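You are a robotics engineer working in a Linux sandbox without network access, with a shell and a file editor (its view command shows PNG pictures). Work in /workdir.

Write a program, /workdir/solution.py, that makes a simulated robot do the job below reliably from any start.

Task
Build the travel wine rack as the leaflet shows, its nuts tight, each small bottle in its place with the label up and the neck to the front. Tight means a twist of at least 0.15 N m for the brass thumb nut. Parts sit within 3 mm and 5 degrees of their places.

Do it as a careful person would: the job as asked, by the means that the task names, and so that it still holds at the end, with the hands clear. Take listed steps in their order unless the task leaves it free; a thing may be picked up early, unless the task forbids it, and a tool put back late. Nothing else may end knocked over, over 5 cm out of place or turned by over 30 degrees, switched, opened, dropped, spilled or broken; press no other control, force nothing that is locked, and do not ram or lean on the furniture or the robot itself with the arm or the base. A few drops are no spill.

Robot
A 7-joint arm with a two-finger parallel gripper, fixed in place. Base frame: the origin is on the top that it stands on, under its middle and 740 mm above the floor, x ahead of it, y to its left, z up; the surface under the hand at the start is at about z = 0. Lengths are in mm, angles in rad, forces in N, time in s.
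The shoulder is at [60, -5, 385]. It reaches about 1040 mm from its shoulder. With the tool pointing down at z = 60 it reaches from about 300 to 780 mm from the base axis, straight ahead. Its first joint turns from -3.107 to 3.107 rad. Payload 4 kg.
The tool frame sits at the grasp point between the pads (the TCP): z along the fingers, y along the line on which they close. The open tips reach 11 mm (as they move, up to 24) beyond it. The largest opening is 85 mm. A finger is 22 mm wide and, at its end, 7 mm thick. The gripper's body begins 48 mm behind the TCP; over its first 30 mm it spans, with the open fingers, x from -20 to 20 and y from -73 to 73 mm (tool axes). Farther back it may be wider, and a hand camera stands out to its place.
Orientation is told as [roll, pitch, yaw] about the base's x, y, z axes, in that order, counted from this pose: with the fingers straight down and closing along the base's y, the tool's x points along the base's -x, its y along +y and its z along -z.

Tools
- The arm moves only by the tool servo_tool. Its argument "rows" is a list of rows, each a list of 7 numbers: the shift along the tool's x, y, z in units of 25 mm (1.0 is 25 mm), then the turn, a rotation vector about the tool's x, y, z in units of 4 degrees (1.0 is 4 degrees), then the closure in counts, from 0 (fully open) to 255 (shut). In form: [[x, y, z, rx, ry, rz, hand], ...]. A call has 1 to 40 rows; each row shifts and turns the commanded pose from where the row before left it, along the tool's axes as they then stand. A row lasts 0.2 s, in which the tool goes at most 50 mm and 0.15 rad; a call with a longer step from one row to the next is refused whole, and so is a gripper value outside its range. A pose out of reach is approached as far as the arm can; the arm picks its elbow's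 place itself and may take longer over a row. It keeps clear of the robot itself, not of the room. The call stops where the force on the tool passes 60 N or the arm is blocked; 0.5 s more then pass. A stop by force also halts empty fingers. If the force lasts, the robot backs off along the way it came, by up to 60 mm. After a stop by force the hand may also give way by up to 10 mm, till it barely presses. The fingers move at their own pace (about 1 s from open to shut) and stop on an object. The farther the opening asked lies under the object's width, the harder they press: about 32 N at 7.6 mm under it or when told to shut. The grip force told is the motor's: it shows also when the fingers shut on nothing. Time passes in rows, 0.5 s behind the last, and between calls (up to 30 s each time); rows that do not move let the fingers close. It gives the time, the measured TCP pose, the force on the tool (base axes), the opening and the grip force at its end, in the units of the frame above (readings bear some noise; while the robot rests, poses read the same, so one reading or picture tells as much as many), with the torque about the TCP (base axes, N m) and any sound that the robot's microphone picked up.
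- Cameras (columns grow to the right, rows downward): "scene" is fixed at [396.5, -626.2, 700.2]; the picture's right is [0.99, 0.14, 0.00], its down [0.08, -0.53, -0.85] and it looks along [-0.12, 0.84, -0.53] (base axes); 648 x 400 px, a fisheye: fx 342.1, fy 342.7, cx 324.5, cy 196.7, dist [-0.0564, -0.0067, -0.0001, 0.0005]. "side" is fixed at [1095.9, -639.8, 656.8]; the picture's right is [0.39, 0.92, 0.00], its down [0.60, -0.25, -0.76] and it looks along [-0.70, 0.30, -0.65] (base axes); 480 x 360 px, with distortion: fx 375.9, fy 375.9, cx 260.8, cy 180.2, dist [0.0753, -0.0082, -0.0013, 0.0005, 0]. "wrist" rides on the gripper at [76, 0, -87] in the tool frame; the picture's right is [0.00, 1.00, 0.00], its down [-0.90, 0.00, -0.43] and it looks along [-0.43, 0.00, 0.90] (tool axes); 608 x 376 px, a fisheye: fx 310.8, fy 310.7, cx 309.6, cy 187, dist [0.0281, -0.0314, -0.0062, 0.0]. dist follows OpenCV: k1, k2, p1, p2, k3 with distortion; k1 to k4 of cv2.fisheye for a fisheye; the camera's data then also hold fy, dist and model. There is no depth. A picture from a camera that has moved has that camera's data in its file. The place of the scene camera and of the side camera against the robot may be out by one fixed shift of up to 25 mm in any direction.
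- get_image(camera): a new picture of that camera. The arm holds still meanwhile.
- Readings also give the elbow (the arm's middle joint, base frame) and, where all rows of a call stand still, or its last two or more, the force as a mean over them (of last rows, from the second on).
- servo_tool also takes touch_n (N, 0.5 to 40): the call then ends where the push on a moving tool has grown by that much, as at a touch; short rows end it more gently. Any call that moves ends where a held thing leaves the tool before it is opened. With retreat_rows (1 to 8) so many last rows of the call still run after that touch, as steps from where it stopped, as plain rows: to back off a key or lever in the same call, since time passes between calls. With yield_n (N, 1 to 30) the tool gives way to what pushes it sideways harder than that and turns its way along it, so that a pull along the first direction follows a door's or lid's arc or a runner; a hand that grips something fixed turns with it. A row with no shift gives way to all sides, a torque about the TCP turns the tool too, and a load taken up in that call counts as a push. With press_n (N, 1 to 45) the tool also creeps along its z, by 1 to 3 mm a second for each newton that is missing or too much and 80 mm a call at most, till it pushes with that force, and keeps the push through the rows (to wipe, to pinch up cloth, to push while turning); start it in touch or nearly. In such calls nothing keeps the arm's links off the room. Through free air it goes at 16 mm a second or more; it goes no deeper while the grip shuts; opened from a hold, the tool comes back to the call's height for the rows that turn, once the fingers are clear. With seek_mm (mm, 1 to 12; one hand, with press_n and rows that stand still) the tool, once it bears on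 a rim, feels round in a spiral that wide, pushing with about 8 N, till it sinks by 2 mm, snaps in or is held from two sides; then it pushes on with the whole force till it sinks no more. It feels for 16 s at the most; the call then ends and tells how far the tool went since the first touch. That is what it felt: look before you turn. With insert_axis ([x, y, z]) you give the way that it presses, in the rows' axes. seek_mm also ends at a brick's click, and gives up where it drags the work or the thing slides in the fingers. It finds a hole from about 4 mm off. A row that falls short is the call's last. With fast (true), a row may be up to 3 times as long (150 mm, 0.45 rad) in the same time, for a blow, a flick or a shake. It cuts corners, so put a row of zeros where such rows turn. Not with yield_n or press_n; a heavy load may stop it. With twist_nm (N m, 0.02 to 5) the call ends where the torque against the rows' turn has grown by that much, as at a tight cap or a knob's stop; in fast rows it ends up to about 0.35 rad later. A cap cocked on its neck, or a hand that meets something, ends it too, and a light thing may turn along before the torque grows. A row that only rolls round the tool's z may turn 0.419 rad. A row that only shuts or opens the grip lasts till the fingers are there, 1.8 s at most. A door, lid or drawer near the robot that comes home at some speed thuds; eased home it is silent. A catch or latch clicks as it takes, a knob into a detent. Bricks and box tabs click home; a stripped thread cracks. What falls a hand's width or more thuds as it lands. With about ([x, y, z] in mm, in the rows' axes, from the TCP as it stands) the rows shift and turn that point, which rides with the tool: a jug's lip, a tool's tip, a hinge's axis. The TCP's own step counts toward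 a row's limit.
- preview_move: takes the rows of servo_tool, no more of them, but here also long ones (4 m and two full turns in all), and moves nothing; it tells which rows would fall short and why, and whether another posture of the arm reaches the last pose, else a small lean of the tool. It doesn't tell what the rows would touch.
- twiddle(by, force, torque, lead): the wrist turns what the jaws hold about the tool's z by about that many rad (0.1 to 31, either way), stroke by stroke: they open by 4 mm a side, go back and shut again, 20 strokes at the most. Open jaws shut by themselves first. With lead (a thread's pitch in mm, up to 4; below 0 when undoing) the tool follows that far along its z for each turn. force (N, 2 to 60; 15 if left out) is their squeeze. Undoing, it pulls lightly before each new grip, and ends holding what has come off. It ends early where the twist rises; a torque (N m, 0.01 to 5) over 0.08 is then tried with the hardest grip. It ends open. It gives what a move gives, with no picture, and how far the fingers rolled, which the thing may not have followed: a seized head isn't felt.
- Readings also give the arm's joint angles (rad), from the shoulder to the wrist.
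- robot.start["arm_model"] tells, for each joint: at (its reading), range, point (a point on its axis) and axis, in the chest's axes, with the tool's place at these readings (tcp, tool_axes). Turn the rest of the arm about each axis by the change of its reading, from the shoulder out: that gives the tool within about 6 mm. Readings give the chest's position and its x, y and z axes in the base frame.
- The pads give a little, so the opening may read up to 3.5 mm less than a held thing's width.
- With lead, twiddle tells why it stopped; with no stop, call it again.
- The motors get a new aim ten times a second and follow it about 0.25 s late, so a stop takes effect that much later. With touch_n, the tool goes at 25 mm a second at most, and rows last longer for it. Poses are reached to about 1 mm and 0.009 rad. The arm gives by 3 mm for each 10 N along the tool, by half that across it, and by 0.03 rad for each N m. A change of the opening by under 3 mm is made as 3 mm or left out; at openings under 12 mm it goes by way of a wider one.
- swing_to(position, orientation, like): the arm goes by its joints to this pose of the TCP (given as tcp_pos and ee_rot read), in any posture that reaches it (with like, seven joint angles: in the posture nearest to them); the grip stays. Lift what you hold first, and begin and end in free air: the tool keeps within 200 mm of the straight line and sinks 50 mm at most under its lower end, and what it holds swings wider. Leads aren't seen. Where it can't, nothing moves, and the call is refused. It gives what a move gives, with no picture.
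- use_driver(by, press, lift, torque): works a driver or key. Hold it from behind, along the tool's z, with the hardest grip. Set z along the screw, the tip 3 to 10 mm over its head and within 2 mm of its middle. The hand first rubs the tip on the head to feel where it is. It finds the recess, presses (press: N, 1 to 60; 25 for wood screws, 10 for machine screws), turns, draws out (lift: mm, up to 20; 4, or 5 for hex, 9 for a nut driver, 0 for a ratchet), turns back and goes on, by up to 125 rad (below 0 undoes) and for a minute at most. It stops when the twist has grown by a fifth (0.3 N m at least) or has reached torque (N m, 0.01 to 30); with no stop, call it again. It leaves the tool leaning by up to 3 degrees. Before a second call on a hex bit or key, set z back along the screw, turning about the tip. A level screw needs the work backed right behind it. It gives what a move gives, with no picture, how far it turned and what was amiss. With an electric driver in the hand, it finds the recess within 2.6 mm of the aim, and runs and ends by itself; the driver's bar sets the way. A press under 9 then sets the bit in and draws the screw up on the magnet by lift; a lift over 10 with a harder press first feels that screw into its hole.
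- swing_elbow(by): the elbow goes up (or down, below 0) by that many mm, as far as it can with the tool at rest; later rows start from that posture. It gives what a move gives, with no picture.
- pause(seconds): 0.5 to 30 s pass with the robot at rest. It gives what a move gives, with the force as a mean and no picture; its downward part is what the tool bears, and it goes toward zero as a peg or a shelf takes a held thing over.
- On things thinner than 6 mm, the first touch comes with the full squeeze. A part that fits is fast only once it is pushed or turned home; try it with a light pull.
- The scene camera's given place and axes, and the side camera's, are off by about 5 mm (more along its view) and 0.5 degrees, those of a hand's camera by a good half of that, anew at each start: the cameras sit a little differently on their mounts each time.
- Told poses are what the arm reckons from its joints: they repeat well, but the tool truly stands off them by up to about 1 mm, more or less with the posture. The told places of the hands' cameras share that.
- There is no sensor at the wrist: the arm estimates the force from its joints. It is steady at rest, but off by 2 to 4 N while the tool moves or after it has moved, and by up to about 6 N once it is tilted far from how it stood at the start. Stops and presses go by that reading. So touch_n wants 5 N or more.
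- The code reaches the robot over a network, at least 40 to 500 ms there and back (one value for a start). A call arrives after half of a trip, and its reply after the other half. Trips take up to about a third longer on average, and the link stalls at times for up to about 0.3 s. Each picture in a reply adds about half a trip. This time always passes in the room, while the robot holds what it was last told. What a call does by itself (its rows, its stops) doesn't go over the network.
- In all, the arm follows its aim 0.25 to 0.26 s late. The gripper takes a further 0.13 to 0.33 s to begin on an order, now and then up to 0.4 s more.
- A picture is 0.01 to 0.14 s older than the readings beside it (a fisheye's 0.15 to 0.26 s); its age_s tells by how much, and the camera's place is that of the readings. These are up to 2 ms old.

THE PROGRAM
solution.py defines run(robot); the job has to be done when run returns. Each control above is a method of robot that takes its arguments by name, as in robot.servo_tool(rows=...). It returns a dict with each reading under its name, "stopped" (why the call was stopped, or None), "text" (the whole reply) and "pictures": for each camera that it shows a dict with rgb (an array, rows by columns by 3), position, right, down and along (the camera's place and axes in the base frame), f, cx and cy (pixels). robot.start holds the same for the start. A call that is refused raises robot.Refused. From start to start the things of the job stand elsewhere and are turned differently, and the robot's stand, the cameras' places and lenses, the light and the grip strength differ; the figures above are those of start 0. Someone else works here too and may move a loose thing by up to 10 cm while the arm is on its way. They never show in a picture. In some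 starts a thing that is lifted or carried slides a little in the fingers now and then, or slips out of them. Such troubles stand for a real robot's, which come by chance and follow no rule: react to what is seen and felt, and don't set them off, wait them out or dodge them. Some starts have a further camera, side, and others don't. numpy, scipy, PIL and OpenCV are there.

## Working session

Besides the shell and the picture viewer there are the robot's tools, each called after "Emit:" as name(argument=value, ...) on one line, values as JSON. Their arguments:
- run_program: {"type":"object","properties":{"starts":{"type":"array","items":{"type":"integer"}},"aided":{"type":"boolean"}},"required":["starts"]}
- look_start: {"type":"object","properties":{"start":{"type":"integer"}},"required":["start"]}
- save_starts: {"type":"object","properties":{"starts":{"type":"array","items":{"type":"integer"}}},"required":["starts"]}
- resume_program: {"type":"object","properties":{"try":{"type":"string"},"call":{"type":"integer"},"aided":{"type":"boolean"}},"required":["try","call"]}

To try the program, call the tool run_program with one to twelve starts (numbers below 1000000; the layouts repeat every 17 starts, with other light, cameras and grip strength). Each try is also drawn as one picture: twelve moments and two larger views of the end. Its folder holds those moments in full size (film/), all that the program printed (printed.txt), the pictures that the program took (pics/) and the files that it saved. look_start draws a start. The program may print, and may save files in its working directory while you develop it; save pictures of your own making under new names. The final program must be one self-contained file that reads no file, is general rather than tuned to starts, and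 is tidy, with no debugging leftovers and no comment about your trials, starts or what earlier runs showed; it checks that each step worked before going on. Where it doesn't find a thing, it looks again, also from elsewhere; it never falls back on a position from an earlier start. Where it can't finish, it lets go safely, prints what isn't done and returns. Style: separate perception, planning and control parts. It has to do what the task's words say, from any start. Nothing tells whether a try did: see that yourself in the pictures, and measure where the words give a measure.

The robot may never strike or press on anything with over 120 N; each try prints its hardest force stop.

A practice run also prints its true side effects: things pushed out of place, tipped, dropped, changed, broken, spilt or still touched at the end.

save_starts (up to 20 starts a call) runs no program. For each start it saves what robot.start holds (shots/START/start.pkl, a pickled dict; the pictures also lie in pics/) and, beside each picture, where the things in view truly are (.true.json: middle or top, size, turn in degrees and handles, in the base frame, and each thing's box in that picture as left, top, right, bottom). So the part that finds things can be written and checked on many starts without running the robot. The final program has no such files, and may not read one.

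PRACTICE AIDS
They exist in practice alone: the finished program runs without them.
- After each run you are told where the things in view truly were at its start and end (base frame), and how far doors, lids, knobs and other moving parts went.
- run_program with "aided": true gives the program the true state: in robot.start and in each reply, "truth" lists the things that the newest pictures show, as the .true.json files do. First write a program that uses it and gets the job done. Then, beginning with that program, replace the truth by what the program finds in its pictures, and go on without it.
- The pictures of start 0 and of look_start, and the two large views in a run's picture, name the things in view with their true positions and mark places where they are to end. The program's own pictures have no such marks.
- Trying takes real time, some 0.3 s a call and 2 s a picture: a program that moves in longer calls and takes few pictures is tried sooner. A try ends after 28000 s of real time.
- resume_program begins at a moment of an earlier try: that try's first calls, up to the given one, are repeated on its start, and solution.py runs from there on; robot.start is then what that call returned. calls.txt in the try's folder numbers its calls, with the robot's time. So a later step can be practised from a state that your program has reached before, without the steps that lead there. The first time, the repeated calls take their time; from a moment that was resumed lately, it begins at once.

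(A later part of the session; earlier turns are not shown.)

```bash
cd /workdir; cat src/m_plan.py src/n_grasp.py
```

```text
# =============================================================================
# Planning: poses of the hand, reach and paths
# =============================================================================
SHOULDER = np.array([60.0, 0.0, 385.0])
WRIST_BACK = 309.5
UPPER_ARM, FOREARM = 420.8, 314.4
ARM_LONGEST, ARM_SHORTEST = 722.0, 253.0
CAMERA_AT = np.array([76.0, 0.0, -87.0])


def hand(point, yaw, pitch=0.0, roll=0.0):
    """The tool pointing down, then tipped.  Its camera looks along the yaw."""
    return Pose(point, Rotation.from_euler("yxz", [pitch, roll, yaw]).as_matrix() @ TOOL_DOWN)


def azimuth(point):
    return np.arctan2(point[1] - SHOULDER[1], point[0] - SHOULDER[0])


def lean_and_yaw(tool):
    """Splits a tool's orientation into a yaw and the lean that follows it."""
    axis = np.cross(UP, -tool.R[:, 2])
    size = np.linalg.norm(axis)
    lean = axis * np.arcsin(min(size, 1.0)) / max(size, 1e-9)
    return lean, Pose(R=turn(-lean) @ tool.R @ TOOL_DOWN).yaw


def wrist_roll(tool):
    """About what the last joint reads at this pose, with the elbow upright."""
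    return wrap(lean_and_yaw(tool)[1] - azimuth(tool([0, 0, -WRIST_BACK])) - np.pi)


def stretch(tool):
    return np.linalg.norm(tool([0, 0, -WRIST_BACK]) - SHOULDER)


def wrist_bend(tool):
    """The angle between the forearm and the tool, with the elbow upright."""
    wrist, length = tool([0, 0, -WRIST_BACK]), stretch(tool)
    corner = np.arccos(np.clip((length ** 2 + FOREARM ** 2 - UPPER_ARM ** 2) / (2 * length * FOREARM), -1, 1))
    rise = np.arcsin((wrist - SHOULDER)[2] / length) - corner
    return np.arccos(tool.R[:, 2] @ turn([0, 0, azimuth(wrist)]) @ [np.cos(rise), 0, np.sin(rise)])


def slant(tool):
    return np.arccos(np.clip(-tool.R[2, 2], -1, 1))


def elbow_swerve(elbow, tool):
    """How far the elbow stands beside the upright plane through shoulder and wrist."""
    bearing = azimuth(tool([0, 0, -WRIST_BACK]))
    return abs((elbow - SHOULDER) @ [-np.sin(bearing), np.cos(bearing), 0])


def path(start, goal, roll_now, step):
    """Poses from start to goal, swung round the arm's column and never through
    the end stop of the last joint."""
    (lean0, yaw0), (lean1, yaw1) = lean_and_yaw(start), lean_and_yaw(goal)
    sweep = wrap(azimuth(goal.p) - azimuth(start.p))
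    spin = wrap(yaw1 - yaw0)
    if abs(spin) + abs(sweep) > 0.3:
        spin += 2 * np.pi * np.round((wrist_roll(goal) - roll_now + sweep - spin) / (2 * np.pi))
    ends = [pose.p - SHOULDER for pose in (start, goal)]
    radii = [np.hypot(end[0], end[1]) for end in ends]
    length = np.linalg.norm([radii[1] - radii[0], sweep * max(radii), ends[1][2] - ends[0][2]])
    count = int(max(length / step, np.hypot(spin, np.linalg.norm(lean1 - lean0)) / 0.135)) + 1
    poses = []
    for share in np.arange(1, count + 1) / count:
        point = start.p + share * (goal.p - start.p)
        if abs(sweep) > 0.25:
            bearing = azimuth(start.p) + share * sweep
            point[:2] = SHOULDER[:2] + np.interp(share, (0, 1), radii) * np.array([np.cos(bearing), np.sin(bearing)])
        poses.append(Pose(point, turn(lean0 + share * (lean1 - lean0)) @ turn([0, 0, yaw0 + share * spin]) @ TOOL_DOWN))
    return poses



# =============================================================================
# Planning: grasps and places
# =============================================================================
CRUISE_Z = 245.0
TIP_GAP = 2.5
ROLL_LIMIT = 2.8
LEAST_CLEARANCE = 1.5
MILD, STEEP = 0.47, 1.07
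END_GAP, END_HOLD = 11.0, 9.0
HAND_CORNERS = np.vstack(body_hulls() + finger_hulls(40)[1::2])
STROKE_STEP, LEAST_STROKE, MOST_STROKE = 0.14, 14, 20


class Grasp:
    """A pose of the tool in a part's frame, the part's width there, and the
    opening to come and go with."""

    def __init__(self, tool, width, spare, cost=0.0):
        self.tool, self.width, self.opening, self.cost = tool, width, round(width + spare), abs(cost)

    def tips(self, tool):
        """Where the open fingertips are with the tool at this pose."""
        return tool(box((0,), (-self.opening / 2 - 4, self.opening / 2 + 4), (tip_reach(self.opening),)))


def tipped(point, height, pitch, roll=0.0):
    """The hand this far over a point, then tipped about it, facing either way."""
    pivot = Pose(point, Rotation.from_euler("yx", [pitch, roll]).as_matrix())
    return [pivot @ hand(height * UP, yaw) for yaw in (0, np.pi)]


def rail_grasps(width, floor, places):
    for along, pitch in product(places, np.radians(range(-36, 37, 3))):
        for tool in tipped([along, 0, floor + TIP_GAP + 11 * abs(np.sin(pitch))], tip_reach(width), pitch):
            yield Grasp(tool, width, 10, abs(pitch) + abs(along) / 200)


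def bottle_grasps(width):
    for pitch, roll in product(np.radians(range(-24, 25, 6)), np.radians(range(-30, 31, 3))):
        most = (BOTTLE_R - TIP_GAP - 35 * abs(np.sin(roll)) - 11 * abs(np.sin(pitch))) / np.cos(roll)
        for depth in {min(most, 15), min(most, 8)} if most > 3.5 else ():
            for tool in tipped([BOTTLE_BALANCE, 0, 0], tip_reach(width) - depth, pitch, roll):
                yield Grasp(tool, width, 6, np.hypot(0.6 * pitch, roll) + (15 - depth) / 50)


def round_grasps(width, height, depth):
    """From above, with the tips this deep under the point at height(pitch)."""
    for pitch in np.radians(range(-24, 25, 4)):
        yield Grasp(tipped([0, 0, height(pitch)], tip_reach(width) - depth, pitch)[0], width, 10, pitch)


def side_grasps(radius, length):
    """For a round part on its side: across it, with any slant from square to it to along it, and by its ends."""
    for pitch in np.radians(range(-25, 91, 5)):
        least, best = 11 * np.cos(pitch) + 1.5 - length / 2, 12 * np.sin(pitch)
        low = 11 * abs(np.sin(pitch)) + 1.5 - radius
        for along in {max(least, best + shift) for shift in ((-14, 0, 12) if length > 30 else (-length,))}:
            for tool in tipped([along, 0, low], tip_reach(2 * radius), pitch):
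                yield Grasp(tool, 2 * radius, 8, (along - best) / 300)
        for aside in (-5, 0, 5) if pitch < MILD else ():
            for tool in tipped([aside, 0, low], tip_reach(length), pitch):
                yield Grasp(Pose.flat(0, 0, 0, np.pi / 2) @ tool, length, 8, 0.1 + abs(aside) / 300)


def end_grasps():
    """For a rail with no room beside it: the fingers come down beyond its end, over
    the height of a tray's rim, and then slide in along it."""
    for pitch, end in product(np.radians(range(0, 37, 3)), (-1, 1)):
        point = [end * (RAIL[0] / 2 + END_GAP + 11 * np.cos(pitch)), 0, RIM_Z - TRAY_Z + TIP_GAP + 11 * np.sin(pitch)]
        for tool in tipped(point, tip_reach(RAIL[1]), end * pitch):
            if tool.R[2, 0] > -0.3:
                yield Grasp(tool, RAIL[1], 10, pitch / 4)


@lru_cache(None)
def grasps(kind):
    """The ways to hold a kind of part, the plainest first."""
    ways = {RAILS: rail_grasps(RAIL[1], 0, (0, -34, 34)),
            BOTTLES: bottle_grasps(2 * BOTTLE_R),
            SPACERS: round_grasps(2 * SPACER_R, lambda pitch: SPACER_H - 12.4, 12),
            NUTS: round_grasps(2 * NUT_R, lambda pitch: TIP_GAP + 11 * abs(np.sin(pitch)) + 5, 5),
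            FALLEN[RAILS]: rail_grasps(RAIL[2], -RAIL[1] / 2, (-34, 34)),
            FALLEN[SPACERS]: side_grasps(SPACER_R, SPACER_H),
            FALLEN[NUTS]: side_grasps(NUT_R, NUT_H)}[kind]
    camera_high = [grasp for grasp in ways if grasp.tool.R[2, 0] > -0.3 or kind.upright is not kind]
    return sorted(camera_high, key=lambda grasp: grasp.cost)


def alike(kind, pose):
    """The poses in which a part would look just as it does in this one."""
    count = {RAILS: 2, FALLEN[SPACERS]: 2, SPACERS: 24, NUTS: 24}.get(kind, 1)
    return [pose @ Pose.flat(0, 0, 0, 2 * np.pi * i / count) for i in range(count)]


def reachable(tool):
    return ARM_SHORTEST < stretch(tool) < ARM_LONGEST and abs(wrist_roll(tool)) < ROLL_LIMIT


def bench_outline(parts):
    """The lines round the arm's column and these parts.  Beyond them, walls may stand."""
    return ConvexHull(np.vstack([SHOULDER] + [part.pose(part.kind.corners) for part in parts])[:, :2]).equations


def beyond(bench, points):
    return (np.atleast_2d(points)[:, :2] @ bench[:, :2].T + bench[:, 2]).max()


def allowed(tool, bench):
    """Whether the arm gets to this pose without leaning its wrist out into the room."""
    return beyond(bench, tool([0, 0, -WRIST_BACK])) < max(55, beyond(bench, tool.p) + 10) and reachable(tool)


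def strain(tool, steepest):
    """How awkward a slanting hand is, down at the bench."""
    tilt = slant(tool)
    if tilt > steepest or tool(HAND_CORNERS)[:, 2].min() < RIM_Z + 6:
        return np.inf
    if tilt > MILD and not (abs(wrist_roll(tool)) < ROLL_LIMIT - tilt and 0.6 < wrist_bend(tool) < 1.9):
        return np.inf
    return tilt ** 2


def within_reach(tool):
    """This pose, moved towards or away from the column till the arm gets there."""
    bearing = azimuth(tool.p)
    inward = -2 * np.array([np.cos(bearing), np.sin(bearing), 0])
    for _ in range(200):
        if ARM_SHORTEST <= stretch(tool) <= ARM_LONGEST:
            break
        tool = tool.shifted(inward if stretch(tool) > ARM_LONGEST else -inward)
    return tool


def backed(tool, by):
    return tool.nudged([0, 0, -by, 0, 0, 0])


def aloft(tool, height):
    return within_reach(Pose([tool.p[0], tool.p[1], height], tool.R))


class Obstacles:
    """The surfaces of some parts, as far as a hand at one of these places could meet them."""

    def __init__(self, parts, places, spread=1.3):
        points = np.vstack([part.pose(part.kind.skin) for part in parts])
        owners = np.repeat(np.arange(len(parts)), [len(part.kind.skin) for part in parts])
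        near = np.any([np.linalg.norm((points - place)[:, :2], axis=1) < 100 + spread * (points[:, 2] - place[2])
                       for place in np.unique([place.p for place in places], axis=0)], 0)
        self.points, self.owners, self.count = points[near], owners[near], len(parts)

    def gaps(self, tool, opening):
        """How near the hand comes to each part, up to 10 mm."""
        local = tool.inverse(self.points)
        close = (local[:, 2] < -68) | ((np.abs(local[:, 0]) < 30) & (local[:, 2] < 35))
        gaps = np.full(self.count, 10.0)
        np.minimum.at(gaps, self.owners[close], np.min([solid.distance(local[close]) for solid in hand_solids(opening)], 0))
        return gaps


def easiest(poses, grasp, obstacles, bench, dislike=lambda tool: 0.0):
    """Of these poses of a part, the one where this grasp is least awkward."""
    best, least = None, np.inf
    for pose in sorted(poses, key=lambda pose: abs(wrist_roll(pose @ grasp.tool))):
        tool = pose @ grasp.tool
        cost = dislike(tool) + 0.02 * (wrist_roll(tool) / ROLL_LIMIT) ** 4
        if cost < least and allowed(tool, bench):
            cost += 0.2 * max(0, 0.6 - min(wrist_bend(tool), wrist_bend(aloft(tool, CRUISE_Z))))
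            clearance = min(obstacles.gaps(backed(tool, by), grasp.opening).min()
                            for by in ((0, 50, 100) if slant(tool) > 0.7 else (0,)))
            cost += 0.004 * (10 - clearance) if clearance > LEAST_CLEARANCE else np.inf
            if cost < least:
                best, least = pose, cost
    return best, least


def plan_stroke(point):
    """The most upright grasp that can turn a nut at this point, and the yaws of one clockwise stroke."""
    for grasp in grasps(NUTS):
        groups = groupby(np.arange(4 * np.pi, 0, -STROKE_STEP), lambda yaw: reachable(Pose.flat(*point, yaw) @ grasp.tool))
        yaws = max((list(group) for usable, group in groups if usable), key=len, default=[])
        if len(yaws) >= LEAST_STROKE:
            return grasp, yaws[max(0, len(yaws) - MOST_STROKE) // 2:][:MOST_STROKE]
    raise Trouble("a nut is out of reach")


def turning_left(nut, spare_turns):
    """The most that a nut may need to be turned."""
    return 2 * np.pi * (max(nut.pose.p[2] - NUT_Z, 0) / THREAD_PITCH + spare_turns)


class Move:
    """A part, the way round that it is to be thought of, a grasp and a goal."""

    def __init__(self, part, start, grasp, goal, cost):
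        self.part, self.start, self.grasp, self.goal, self.cost = part, start, grasp, goal, cost


def cheapest(moves):
    return min(filter(None, moves), key=lambda move: move.cost, default=None)


def plan_between(scene, part, starts, ends, ways, steepest=STEEP):
    """The least awkward of these grasps to take a part at one of the starts and to leave it at one of the ends."""
    here, there = (Obstacles(scene.others(part), places, 3.0 if part.fallen else 1.3) for places in (starts, ends))
    cluttered = clutter(part)
    best, least = None, np.inf
    for grasp in ways:
        def at_start(tool):
            snags = sum(np.linalg.norm(grasp.tips(tool) - snag, axis=1).min() < 10 for snag in scene.snags)
            return 0.15 * snags + (strain(tool, steepest) if part.fallen else cluttered(tool))

        if grasp.cost > least:
            break
        start, taking = easiest(starts, grasp, here, scene.bench, at_start)
        if grasp.cost + taking < least:
            end, leaving = easiest(ends, grasp, there, scene.bench, lambda tool: strain(tool, STEEP) if part.fallen else 0)
            if grasp.cost + taking + leaving < least:
                least = grasp.cost + taking + leaving
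                best = Move(part, start, grasp, end, least)
    return best


def plan_move(scene, part, goal):
    starts = alike(part.kind, part.pose) if part.kind in ROUND else [part.pose]
    return plan_between(scene, part, starts, alike(part.kind, goal), grasps(part.kind))


def has_room(scene, part, pose, margin):
    points = pose(part.kind.skin)
    return all(other.clearance(points) > margin for other in scene.others(part))


def plan_shove(scene, goal):
    """A way to slide a rail sideways, so that the fingers find room beside it."""
    def shoves(by):
        for rail, side in product(scene.loose(RAILS), (-1, 1)):
            aside = rail.pose @ Pose([0, side * by, 0])
            if has_room(scene, rail, aside, 3) and plan_between(scene, rail, [aside], alike(RAILS, goal), grasps(RAILS)):
                move = plan_between(scene, rail, [rail.pose], [aside], end_grasps())
                if move:
                    move.cost += 0.1 * max(0, beyond(scene.bench, aside(RAILS.corners)))
                    yield move
    return cheapest(move for by in (18, 26, 36) for move in shoves(by))


def plan_rescue(scene, part):
    """The moves that stand a fallen part up in a lane.  Unless a hand that is
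    nearly upright can do that, the part is first laid flat in a lane."""
    kind, upright = part.kind, part.kind.upright
    spots = [lane @ Pose([x, 0, 0]) for lane in scene.lanes for x in ((0,) if upright is RAILS else (-90, -30, 30, 90))]
    spots = [spot for spot in spots if has_room(scene, part, spot @ kind.inside.inverse, 12)
             and plan_between(scene, part, *[alike(upright, spot)] * 2, grasps(upright), 0.45)]
    ends = [pose @ kind.inside.inverse for spot in spots for pose in alike(upright, spot)]
    berths = [pose.shifted(kind.rest * UP) for spot in spots for pose in alike(upright, spot)]
    berths = [pose for pose in berths
              if has_room(scene, part, pose, 8) and beyond(scene.bench, pose(kind.corners)) < 6]
    direct = ends and plan_between(scene, part, alike(kind, part.pose), ends, grasps(kind), MILD)
    if direct:
        return [direct]
    while berths:
        raising = plan_between(scene, part, berths, ends, grasps(kind))
        if not raising:
            break
        carrying = plan_between(scene, part, alike(kind, part.pose), alike(kind, raising.start), grasps(kind), MILD)
        if carrying:
            return [carrying, raising]
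        berths = [pose for pose in berths if np.linalg.norm(pose.p - raising.start.p) > 1]
    return None


def plan_bottles(scene, goals):
    """The first move of the cheapest way to bring bottles to their goals, given by
    colour.  On the way, any loose bottle may be parked in an empty bed."""
    bottles = scene.loose(BOTTLES)
    still = scene.others(*bottles)
    beds = scene.beds + [bed @ Pose.flat(-6, 0, 0, np.pi) for bed in scene.beds]
    slots = [bottle.pose for bottle in bottles] + beds + list(goals.values())
    ghosts = [Part(BOTTLES, slot) for slot in slots]
    bits = 1 << np.arange(len(slots))
    parking = [i for i in range(len(bottles), len(bottles) + len(beds)) if not any(map(ghosts[i].overlaps, still))]
    homes = [slots.index(goals[bottle.colour]) if bottle.colour in goals else None for bottle in bottles]
    sharing = [bits @ [ghost.overlaps(other) for other in ghosts] for ghost in ghosts]
    costs = np.array([grasp.cost for grasp in grasps(BOTTLES)])

    @lru_cache(None)
    def ways(slot):
        """For each grasp at a slot: whether it can be used, and the slots that it needs empty."""
        obstacles = Obstacles(ghosts + still, [slots[slot]])
        usable, needs = np.zeros(len(costs), bool), np.zeros(len(costs), int)
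        for i, grasp in enumerate(grasps(BOTTLES)):
            tool = slots[slot] @ grasp.tool
            if allowed(tool, scene.bench):
                tight = obstacles.gaps(tool, grasp.opening) <= LEAST_CLEARANCE
                usable[i], needs[i] = not tight[len(slots):].any(), bits @ tight[:len(slots)] & ~sharing[slot]
        return usable, needs

    def pending(state):
        return sum(home not in (None, slot) for slot, home in zip(state, homes))

    queue, seen = [(0.0, 0.0, tuple(range(len(bottles))), ())], set()
    while queue and len(seen) < 5000:
        _, cost, state, first = heappop(queue)
        if not pending(state):
            return plan_move(scene, bottles[first[0]], slots[first[1]])
        if state in seen:
            continue
        seen.add(state)
        for i, (slot, home) in enumerate(zip(state, homes)):
            taken = bits[list(state)].sum() - bits[slot]
            for to in [] if slot == home else parking + [home] * (home is not None):
                if not sharing[to] & (taken | bits[slot] * (to != home)):
                    (here, needs_here), (there, needs_there) = ways(slot), ways(to)
                    total = cost + 1 + costs[here & there & ((needs_here | needs_there) & taken == 0)].min(initial=np.inf)
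                    if total < np.inf:
                        after = state[:i] + (to,) + state[i + 1:]
                        heappush(queue, (total + pending(after), total, after, first or (i, to)))
    return None


def rail_places(z):
    return {"back": Pose.flat(0, ROD_Y, z), "front": Pose.flat(0, -ROD_Y, z)}


def rod_places(z):
    return {number: Pose(foot + z * UP) for number, foot in enumerate(ROD_FEET)}


def bottle_places(row, rail_z):
    return {colour: Pose.flat(CRADLE_PITCH * (i - 1), BOTTLE_Y, rail_z + BOTTLE_OVER_RAIL, -np.pi / 2)
            for i, colour in enumerate(row)}


def round_of_looks(place, height, rolls=(-2.35, -0.8, 0.8, 2.35)):
    """Upright poses over a place that differ by a roll of the last joint."""
    over = within_reach(hand([place[0], place[1], height], 0)).p
    return [hand(over, azimuth(over) + np.pi + roll) for roll in rolls]


def viewpoint(eye, target):
    """An upright pose with the camera at the eye, looking at the target as nearly as it can."""
    wanted = np.arctan2(target[1] - eye[1], target[0] - eye[0])
    for swerve in sorted(np.arange(-1.2, 1.3, 0.1), key=abs):
        tool = hand([0, 0, 0], wanted + swerve)
        tool = within_reach(tool.shifted(eye - tool(CAMERA_AT)))
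        if abs(wrist_roll(tool)) < ROLL_LIMIT:
            break
    return tool


def clusters(parts, radius=200.0):
    """The middles of the groups in which these parts lie."""
    points, middles = np.array([part.pose.p for part in parts]).reshape(-1, 3), []
    while len(points):
        near = np.linalg.norm(points - points[0], axis=1) < radius
        near |= np.linalg.norm(points - points[near].mean(0), axis=1) < radius
        middles.append(points[near].mean(0))
        points = points[~near]
    return middles
```

```bash
cd /workdir; cat src/p_arm.py src/q_survey.py src/s_job.py
```

```text
# =============================================================================
# Control: the arm
# =============================================================================
OPEN, SHUT = 85.0, 0.0


class Arm:
    """Moves the hand, and keeps track of the pose that the robot was last told."""

    def __init__(self, robot):
        self.robot = robot
        self.closure = 0
        self.dither = np.random.default_rng(0)
        self._note(robot.start)
        self.aim = self.tool
        self.mount = self.tool.inverse @ told_camera(robot.start["pictures"]["wrist"])

    def _note(self, reply):
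        self.reply = reply
        self.tool = Pose(reply["tcp_pos"], Rotation.from_euler("xyz", reply["ee_rot"]).as_matrix() @ TOOL_DOWN)
        self.opening = reply["gripper_width"]
        self.force = np.array(reply["contact_force"], float)
        self.torque = np.array(reply["wrist_torque"], float)
        self.joints = reply["joint angles"]
        return reply

    def _use(self, tool, **arguments):
        try:
            return self._note(getattr(self.robot, tool)(**arguments))
        except self.robot.Refused as refusal:
            self.aim = self.tool
            raise Mishap(f"a call was refused: {refusal}") from None

    def call(self, tool, **arguments):
        """Uses a tool that leaves the hand wherever it sees fit."""
        reply = self._use(tool, **arguments)
        self.aim = self.tool
        return reply

    def seek(self):
        """Presses lightly downwards and feels round for a hole."""
        rows = [[0, 0, 0, 0, 0, 0, self.closure]] * 5
        self.call("servo_tool", rows=rows, press_n=8, seek_mm=4, insert_axis=(-UP @ self.aim.R).tolist())

    def _rows(self, poses):
        rows = []
        for pose in poses:
            step = self.aim.step_to(pose)
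            rows.append([*(step[:3] / 25).tolist(), *(step[3:] / np.radians(4)).tolist(), self.closure])
            self.aim = pose
        return rows

    def follow(self, poses, **how):
        """Runs through the poses, one a row; tells why it stopped, if it did."""
        rows = self._rows(poses)
        for first in range(0, len(rows), 40):
            stopped = self._use("servo_tool", rows=rows[first:first + 40], **how)["stopped"]
            if not stopped and np.linalg.norm(self.tool.p - poses[first:first + 40][-1].p) > 30:
                stopped = "the arm fell short"
            if stopped:
                self.aim = self.tool
                return stopped
        return None

    def error(self):
        """Where the tool is against its aim, in the base's axes."""
        return np.append(self.tool.p - self.aim.p, Rotation.from_matrix(self.tool.R @ self.aim.R.T).as_rotvec())

    def _adopt(self, error):
        self.aim = Pose(self.aim.p + error[:3], turn(error[3:]) @ self.aim.R)

    def move(self, goal, step=45.0, rest=0, **how):
        return self.follow(path(self.aim, goal, self.joints[6], step) + [goal] * rest, **how)

    def travel(self, *goals, rest=0):
        """A long move, with at most one long roll in it.  Rolling swings the elbow
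        out, so the move is made in legs, and the elbow is righted between them."""
        poses = [pose for start, goal in zip((self.aim,) + goals, goals) for pose in path(start, goal, self.joints[6], 45.0)]
        while poses:
            if elbow_swerve(self.reply["elbow"], self.tool) > 50:
                self.call("swing_elbow", by=300)
            leg = list(takewhile(lambda pose: abs(wrap(wrist_roll(pose) - wrist_roll(poses[0]))) < 1.9, poses))
            poses = poses[len(leg):]
            stopped = self.follow(leg + leg[-1:] * (0 if poses else rest))
            if stopped:
                return stopped
        return None

    def land(self, goal, within=0.25, yaw_within=0.0015, tries=14):
        """Comes to rest on a pose more finely than the motors' least step, by
        leaving it along the axes that are still out and coming back."""
        limits = np.array([within, within, 1.0, 0.005, 0.005, yaw_within])
        least = np.array([0.55, 0.55, 1.0, 0.005, 0.005, 0.005])
        self.move(goal, rest=4)
        for attempt in range(tries):
            error = self.error()
            out = np.abs(error) > limits * (1 + max(0, attempt - 6) / 8)
            if not out.any():
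                break
            self._adopt(error * np.where(np.abs(error) > least, 0.7, 0.2) * out)
            away = out * self.dither.uniform(2, 4, 6) * self.dither.choice([-1, 1], 6)
            detour = Pose(goal.p + [away[0], away[1], abs(away[2])], turn(0.007 * away[3:]) @ goal.R)
            self.follow([detour] * 2 + [goal] * 5)
        return attempt

    def set_opening(self, width):
        self.closure = 255 if width <= 0 else int(np.clip(round((85.3 - width) / 0.335), 0, 255))

    def grip(self, width):
        self.set_opening(width)
        self.follow([self.aim])

    def look(self):
        picture = self.robot.get_image(camera="wrist")["pictures"]["wrist"]
        return View(picture, self.tool, self.opening, self.mount)


# =============================================================================
# Control: moving about and looking round
# =============================================================================
HIGH_Z, NEAR_Z, CLOSE_Z, LOW_Z = 330.0, 255.0, 182.0, 115.0
AHEAD = np.array([450.0, 0.0, 0.0])


def unhindered(stopped):
    if stopped:
        raise Mishap(stopped)


class Surveyor:
    """Takes the hand about in free air and fills the scene from what it sees."""

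    def __init__(self, arm, scene):
        self.arm, self.scene = arm, scene

    def go(self, goal, **how):
        unhindered(self.arm.move(goal, **how))

    def cruise(self, goal):
        """Goes up, across, and down to a pose, and rests there."""
        height = max(CRUISE_Z, goal.p[2], self.arm.aim.p[2])
        unhindered(self.arm.travel(aloft(self.arm.aim, height), aloft(goal, height)))
        unhindered(self.arm.travel(goal, rest=6))

    def look_from(self, goal):
        self.go(goal, rest=6)
        return self.arm.look()

    def look_round(self, place, height, rolls=(-2.35, -0.8, 0.8, 2.35)):
        poses = round_of_looks(place, height, rolls)[::-1 if wrist_roll(self.arm.aim) > 0 else 1]
        self.cruise(poses[0])
        views = [self.arm.look()]
        for pose in poses[1:]:
            unhindered(self.arm.travel(pose, rest=6))
            views.append(self.arm.look())
        return views

    def find_base(self):
        """Finds the base, learns on it how the camera sits, and finds its front."""
        arm, scene = self.arm, self.scene
        here = arm.tool.p
        for place in (here, (here + AHEAD) / 2, AHEAD, AHEAD + [0, -np.sign(here[1]) * 250, 0]):
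            views = self.look_round(place, max(here[2], HIGH_Z))
            if scene.find_base(views, place):
                break
        else:
            raise Trouble("the base was not found")
        arm.mount = views[0].mount
        for _ in range(3):
            overview = self.look_round(scene.base.pose.p, HIGH_Z)
            if not scene.find_base(overview, scene.base.pose.p):
                continue
            views = self.look_round(scene.base.pose.p, CLOSE_Z, (-2.4, -1.2, 0.0, 1.2, 2.4))
            for x in (-90, 90):
                unhindered(arm.travel(*round_of_looks(scene.base.pose([x, 0, 0]), CLOSE_Z, (x / 60,)), rest=6))
                views.append(arm.look())
            if scene.calibrate(views, scene.base.pose) and scene.calibrate(views, scene.base.pose):
                arm.mount = views[0].mount
                for view in overview:
                    view.remount(arm.mount)
                self.find_front()
                return overview
        raise Trouble("the base was not seen clearly")

    def find_front(self):
        scene = self.scene
        for x, y in ((0, 178), (50, 190), (-50, 165)):
            evidence = []
            for side in (-1, 1):
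                self.cruise(viewpoint(scene.base.pose([x, side * y, 300]), scene.base.pose([x, 0, 0])))
                view = self.arm.look()
                self.sight_base(view)
                evidence.append(np.nan_to_num(strip_evidence(view, scene.base.pose)))
            if max(evidence) > max(0.13, 2 * min(evidence)):
                scene.base.pose = scene.base.pose @ Pose.flat(0, 0, 0, np.pi * np.argmax(evidence))
                return
        raise Trouble("the brass strip was not found")

    def sight_base(self, view):
        """Refits the base to a view; if it is not there, looks round for it."""
        scene = self.scene
        fit = scene.fit(scene.base, [view], BASE_SLACK, [4, 4, 0, 0, 0, 0.015])
        if fit.quality > IN_SIGHT:
            scene.move_base(fit.pose)
            return True
        for height in (HIGH_Z, NEAR_Z):
            if scene.find_base_again(self.look_round(scene.base.pose.p, height)):
                return False
        raise Trouble("the base was lost from sight")

    def find_kit(self, overview):
        scene = self.scene
        scene.find_parts(overview, scene.base.pose.p, 540, (BOTTLES, RAILS))
        places, scene.parts = clusters(scene.parts), []
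        self.search(places, STANDING)
        scene.beds, scene.lanes = ([part.pose for part in scene.loose(kind)] for kind in (BOTTLES, RAILS))
        scene.bench = bench_outline(scene.others())

    def inspect(self, parts):
        """Looks round the rack to see whether these fitted parts are in their places."""
        for height in (HIGH_Z - 30, HIGH_Z + 20):
            views = self.look_round(self.scene.base.pose.p, height)
            if self.scene.find_base_again(views):
                return self.scene.inspect(parts, views)
        raise Trouble("the base was lost from sight")

    def review(self, places):
        """Forgets the loose parts round these places, and finds them anew."""
        scene = self.scene
        stale = [part for part in scene.parts
                 if not part.fitted and any(np.linalg.norm((part.pose.p - place)[:2]) < 170 for place in places)]
        scene.parts = [part for part in scene.parts if part not in stale]
        self.search(places + clusters(stale), (*STANDING, *FALLEN.values()))

    def search(self, places, kinds):
        """Looks round at these places, and then elsewhere, till no part is missing."""
        scene = self.scene
        for place in places:
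            if scene.missing():
                self.find_parts(self.look_round(place, NEAR_Z), place, 240, kinds)
        known = sorted(scene.others(), key=lambda part: np.linalg.norm(part.pose.p - places[0]) if places else 0)
        for place in clusters(known, 110):
            if scene.missing():
                self.find_parts(self.look_round(place, HIGH_Z - 30, (-2.7, -1.6, -0.5, 0.5, 1.6, 2.7)), place, 320, kinds)

    def find_parts(self, views, place, half, kinds):
        """Adds what the views show.  What seems to have fallen has to bear a closer look."""
        scene = self.scene
        scene.find_parts(views, place, half, kinds)
        for part in [part for part in scene.parts if part.fallen and part.views is views and part.kind.upright in ROUND]:
            scene.parts.remove(part)
            under = within_reach(hand([*part.pose.p[:2], LOW_Z], 0)).p * [1, 1, 0]
            height = LOW_Z if scene.base.clearance(under[None], 100) >= 100 else CLOSE_Z + 10
            scene.find_parts(self.look_round(part.pose.p, height), part.pose.p, 40, (part.kind.upright, part.kind))


# =============================================================================
# The job
# =============================================================================
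TRIES = 6


class Builder:
    """Follows the leaflet, step by step."""

    def __init__(self, robot):
        self.arm, self.scene = Arm(robot), Scene()
        self.hands = Handler(self.arm, self.scene)
        self.steps = [("two lower rails", RAILS, rail_places(LOWER_Z)),
                      ("the lower bottles", BOTTLES, bottle_places(LOWER_ROW, LOWER_Z)),
                      ("four spacers", SPACERS, rod_places(SPACER_Z)),
                      ("two upper rails", RAILS, rail_places(UPPER_Z)),
                      ("four nuts", NUTS, rod_places(NUT_Z)),
                      ("the upper bottles", BOTTLES, bottle_places(UPPER_ROW, UPPER_Z))]

    def survey(self):
        self.hands.find_kit(self.hands.find_base())

    def build(self):
        while self.steps:
            _, kind, places = self.steps[0]
            mishaps, shaken, checked = 0, False, False
            while not checked:
                try:
                    if shaken:
                        self.recover(places)
                    elif self.open_places(places):
                        self.advance(kind, self.open_places(places))
                    else:
                        self.check(places)
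                        checked = True
                    shaken = False
                except Mishap as mishap:
                    print(f"Trying again: {mishap}.")
                    mishaps, shaken = mishaps + 1, True
                    if mishaps > TRIES:
                        raise
            self.steps.pop(0)

    def in_place(self, places):
        """The fitted parts at these places."""
        points = self.scene.base.pose([place.p for place in places.values()])
        return [part for part in self.scene.parts if part.fitted and np.linalg.norm(points - part.pose.p, axis=1).min() < 15]

    def check(self, places):
        self.hands.inspect(self.in_place(places))
        if self.open_places(places):
            raise Mishap("a part is not in its place")

    def open_places(self, places):
        fitted = [part.pose.p for part in self.scene.parts if part.fitted and not part.slack]
        return {name: place for name, place in places.items()
                if all(np.linalg.norm(self.scene.base.pose(place.p) - point) > 10 for point in fitted)}

    def plan(self, kind, places):
        scene = self.scene
        goals = {name: scene.base.pose @ place for name, place in places.items()}
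        if kind is BOTTLES:
            return plan_bottles(scene, goals)
        return cheapest(plan_move(scene, part, next(iter(goals.values()))) for part in scene.loose(kind))

    def clear_way(self, kind, places):
        """Where no part can be taken as it lies: frees a rail, or stands up what has fallen."""
        scene = self.scene
        shove = kind is RAILS and plan_shove(scene, scene.base.pose @ next(iter(places.values())))
        if shove:
            return self.hands.shove(shove)
        for part in sorted(scene.parts, key=lambda part: part.kind.upright is not kind):
            moves = part.fallen and plan_rescue(scene, part)
            if moves:
                return self.hands.rescue(moves)
        raise Mishap(f"no {kind.name} can be brought to its place")

    def advance(self, kind, places):
        """Makes one move towards filling these places."""
        for part in self.scene.parts:
            if part.fitted and part.slack:
                return self.hands.tighten(part)
        move = self.plan(kind, places)
        if move is None:
            return self.clear_way(kind, places)
        place = self.scene.base.pose.inverse @ move.goal
        if kind is BOTTLES and np.linalg.norm(move.goal.p - move.start.p) < 10:
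            return self.hands.adjust(move)
        self.hands.take(move)
        if kind is NUTS:
            self.hands.perch(place)
        elif kind is not BOTTLES:
            self.hands.thread(place)
        elif place.p[2] > SPACER_Z:
            self.hands.cradle(place)
        else:
            self.hands.park(move.goal)

    def recover(self, places):
        """Frees the hand, and looks again where things may have changed."""
        scene, hands = self.scene, self.hands
        spots = [hands.move.start.p] if hands.move else []
        on_rack = hands.move and hands.move.part.fitted
        if scene.held and not hands.holding():
            spots.insert(0, self.arm.tool.p)
        hands.free()
        self.arm.set_opening(OPEN)
        if on_rack:
            hands.inspect([part for part in self.in_place(places) if part.slack])
        if scene.missing() or not on_rack:
            hands.review(spots)


def run(robot):
    builder = Builder(robot)
    try:
        builder.survey()
        builder.build()
        print("The rack is built.")
    except Trouble as trouble:
        print(f"Stopped: {trouble}. Not done: {', '.join(step[0] for step in builder.steps)}.")
    finally:
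        with suppress(Trouble):
            builder.hands.retire()
```

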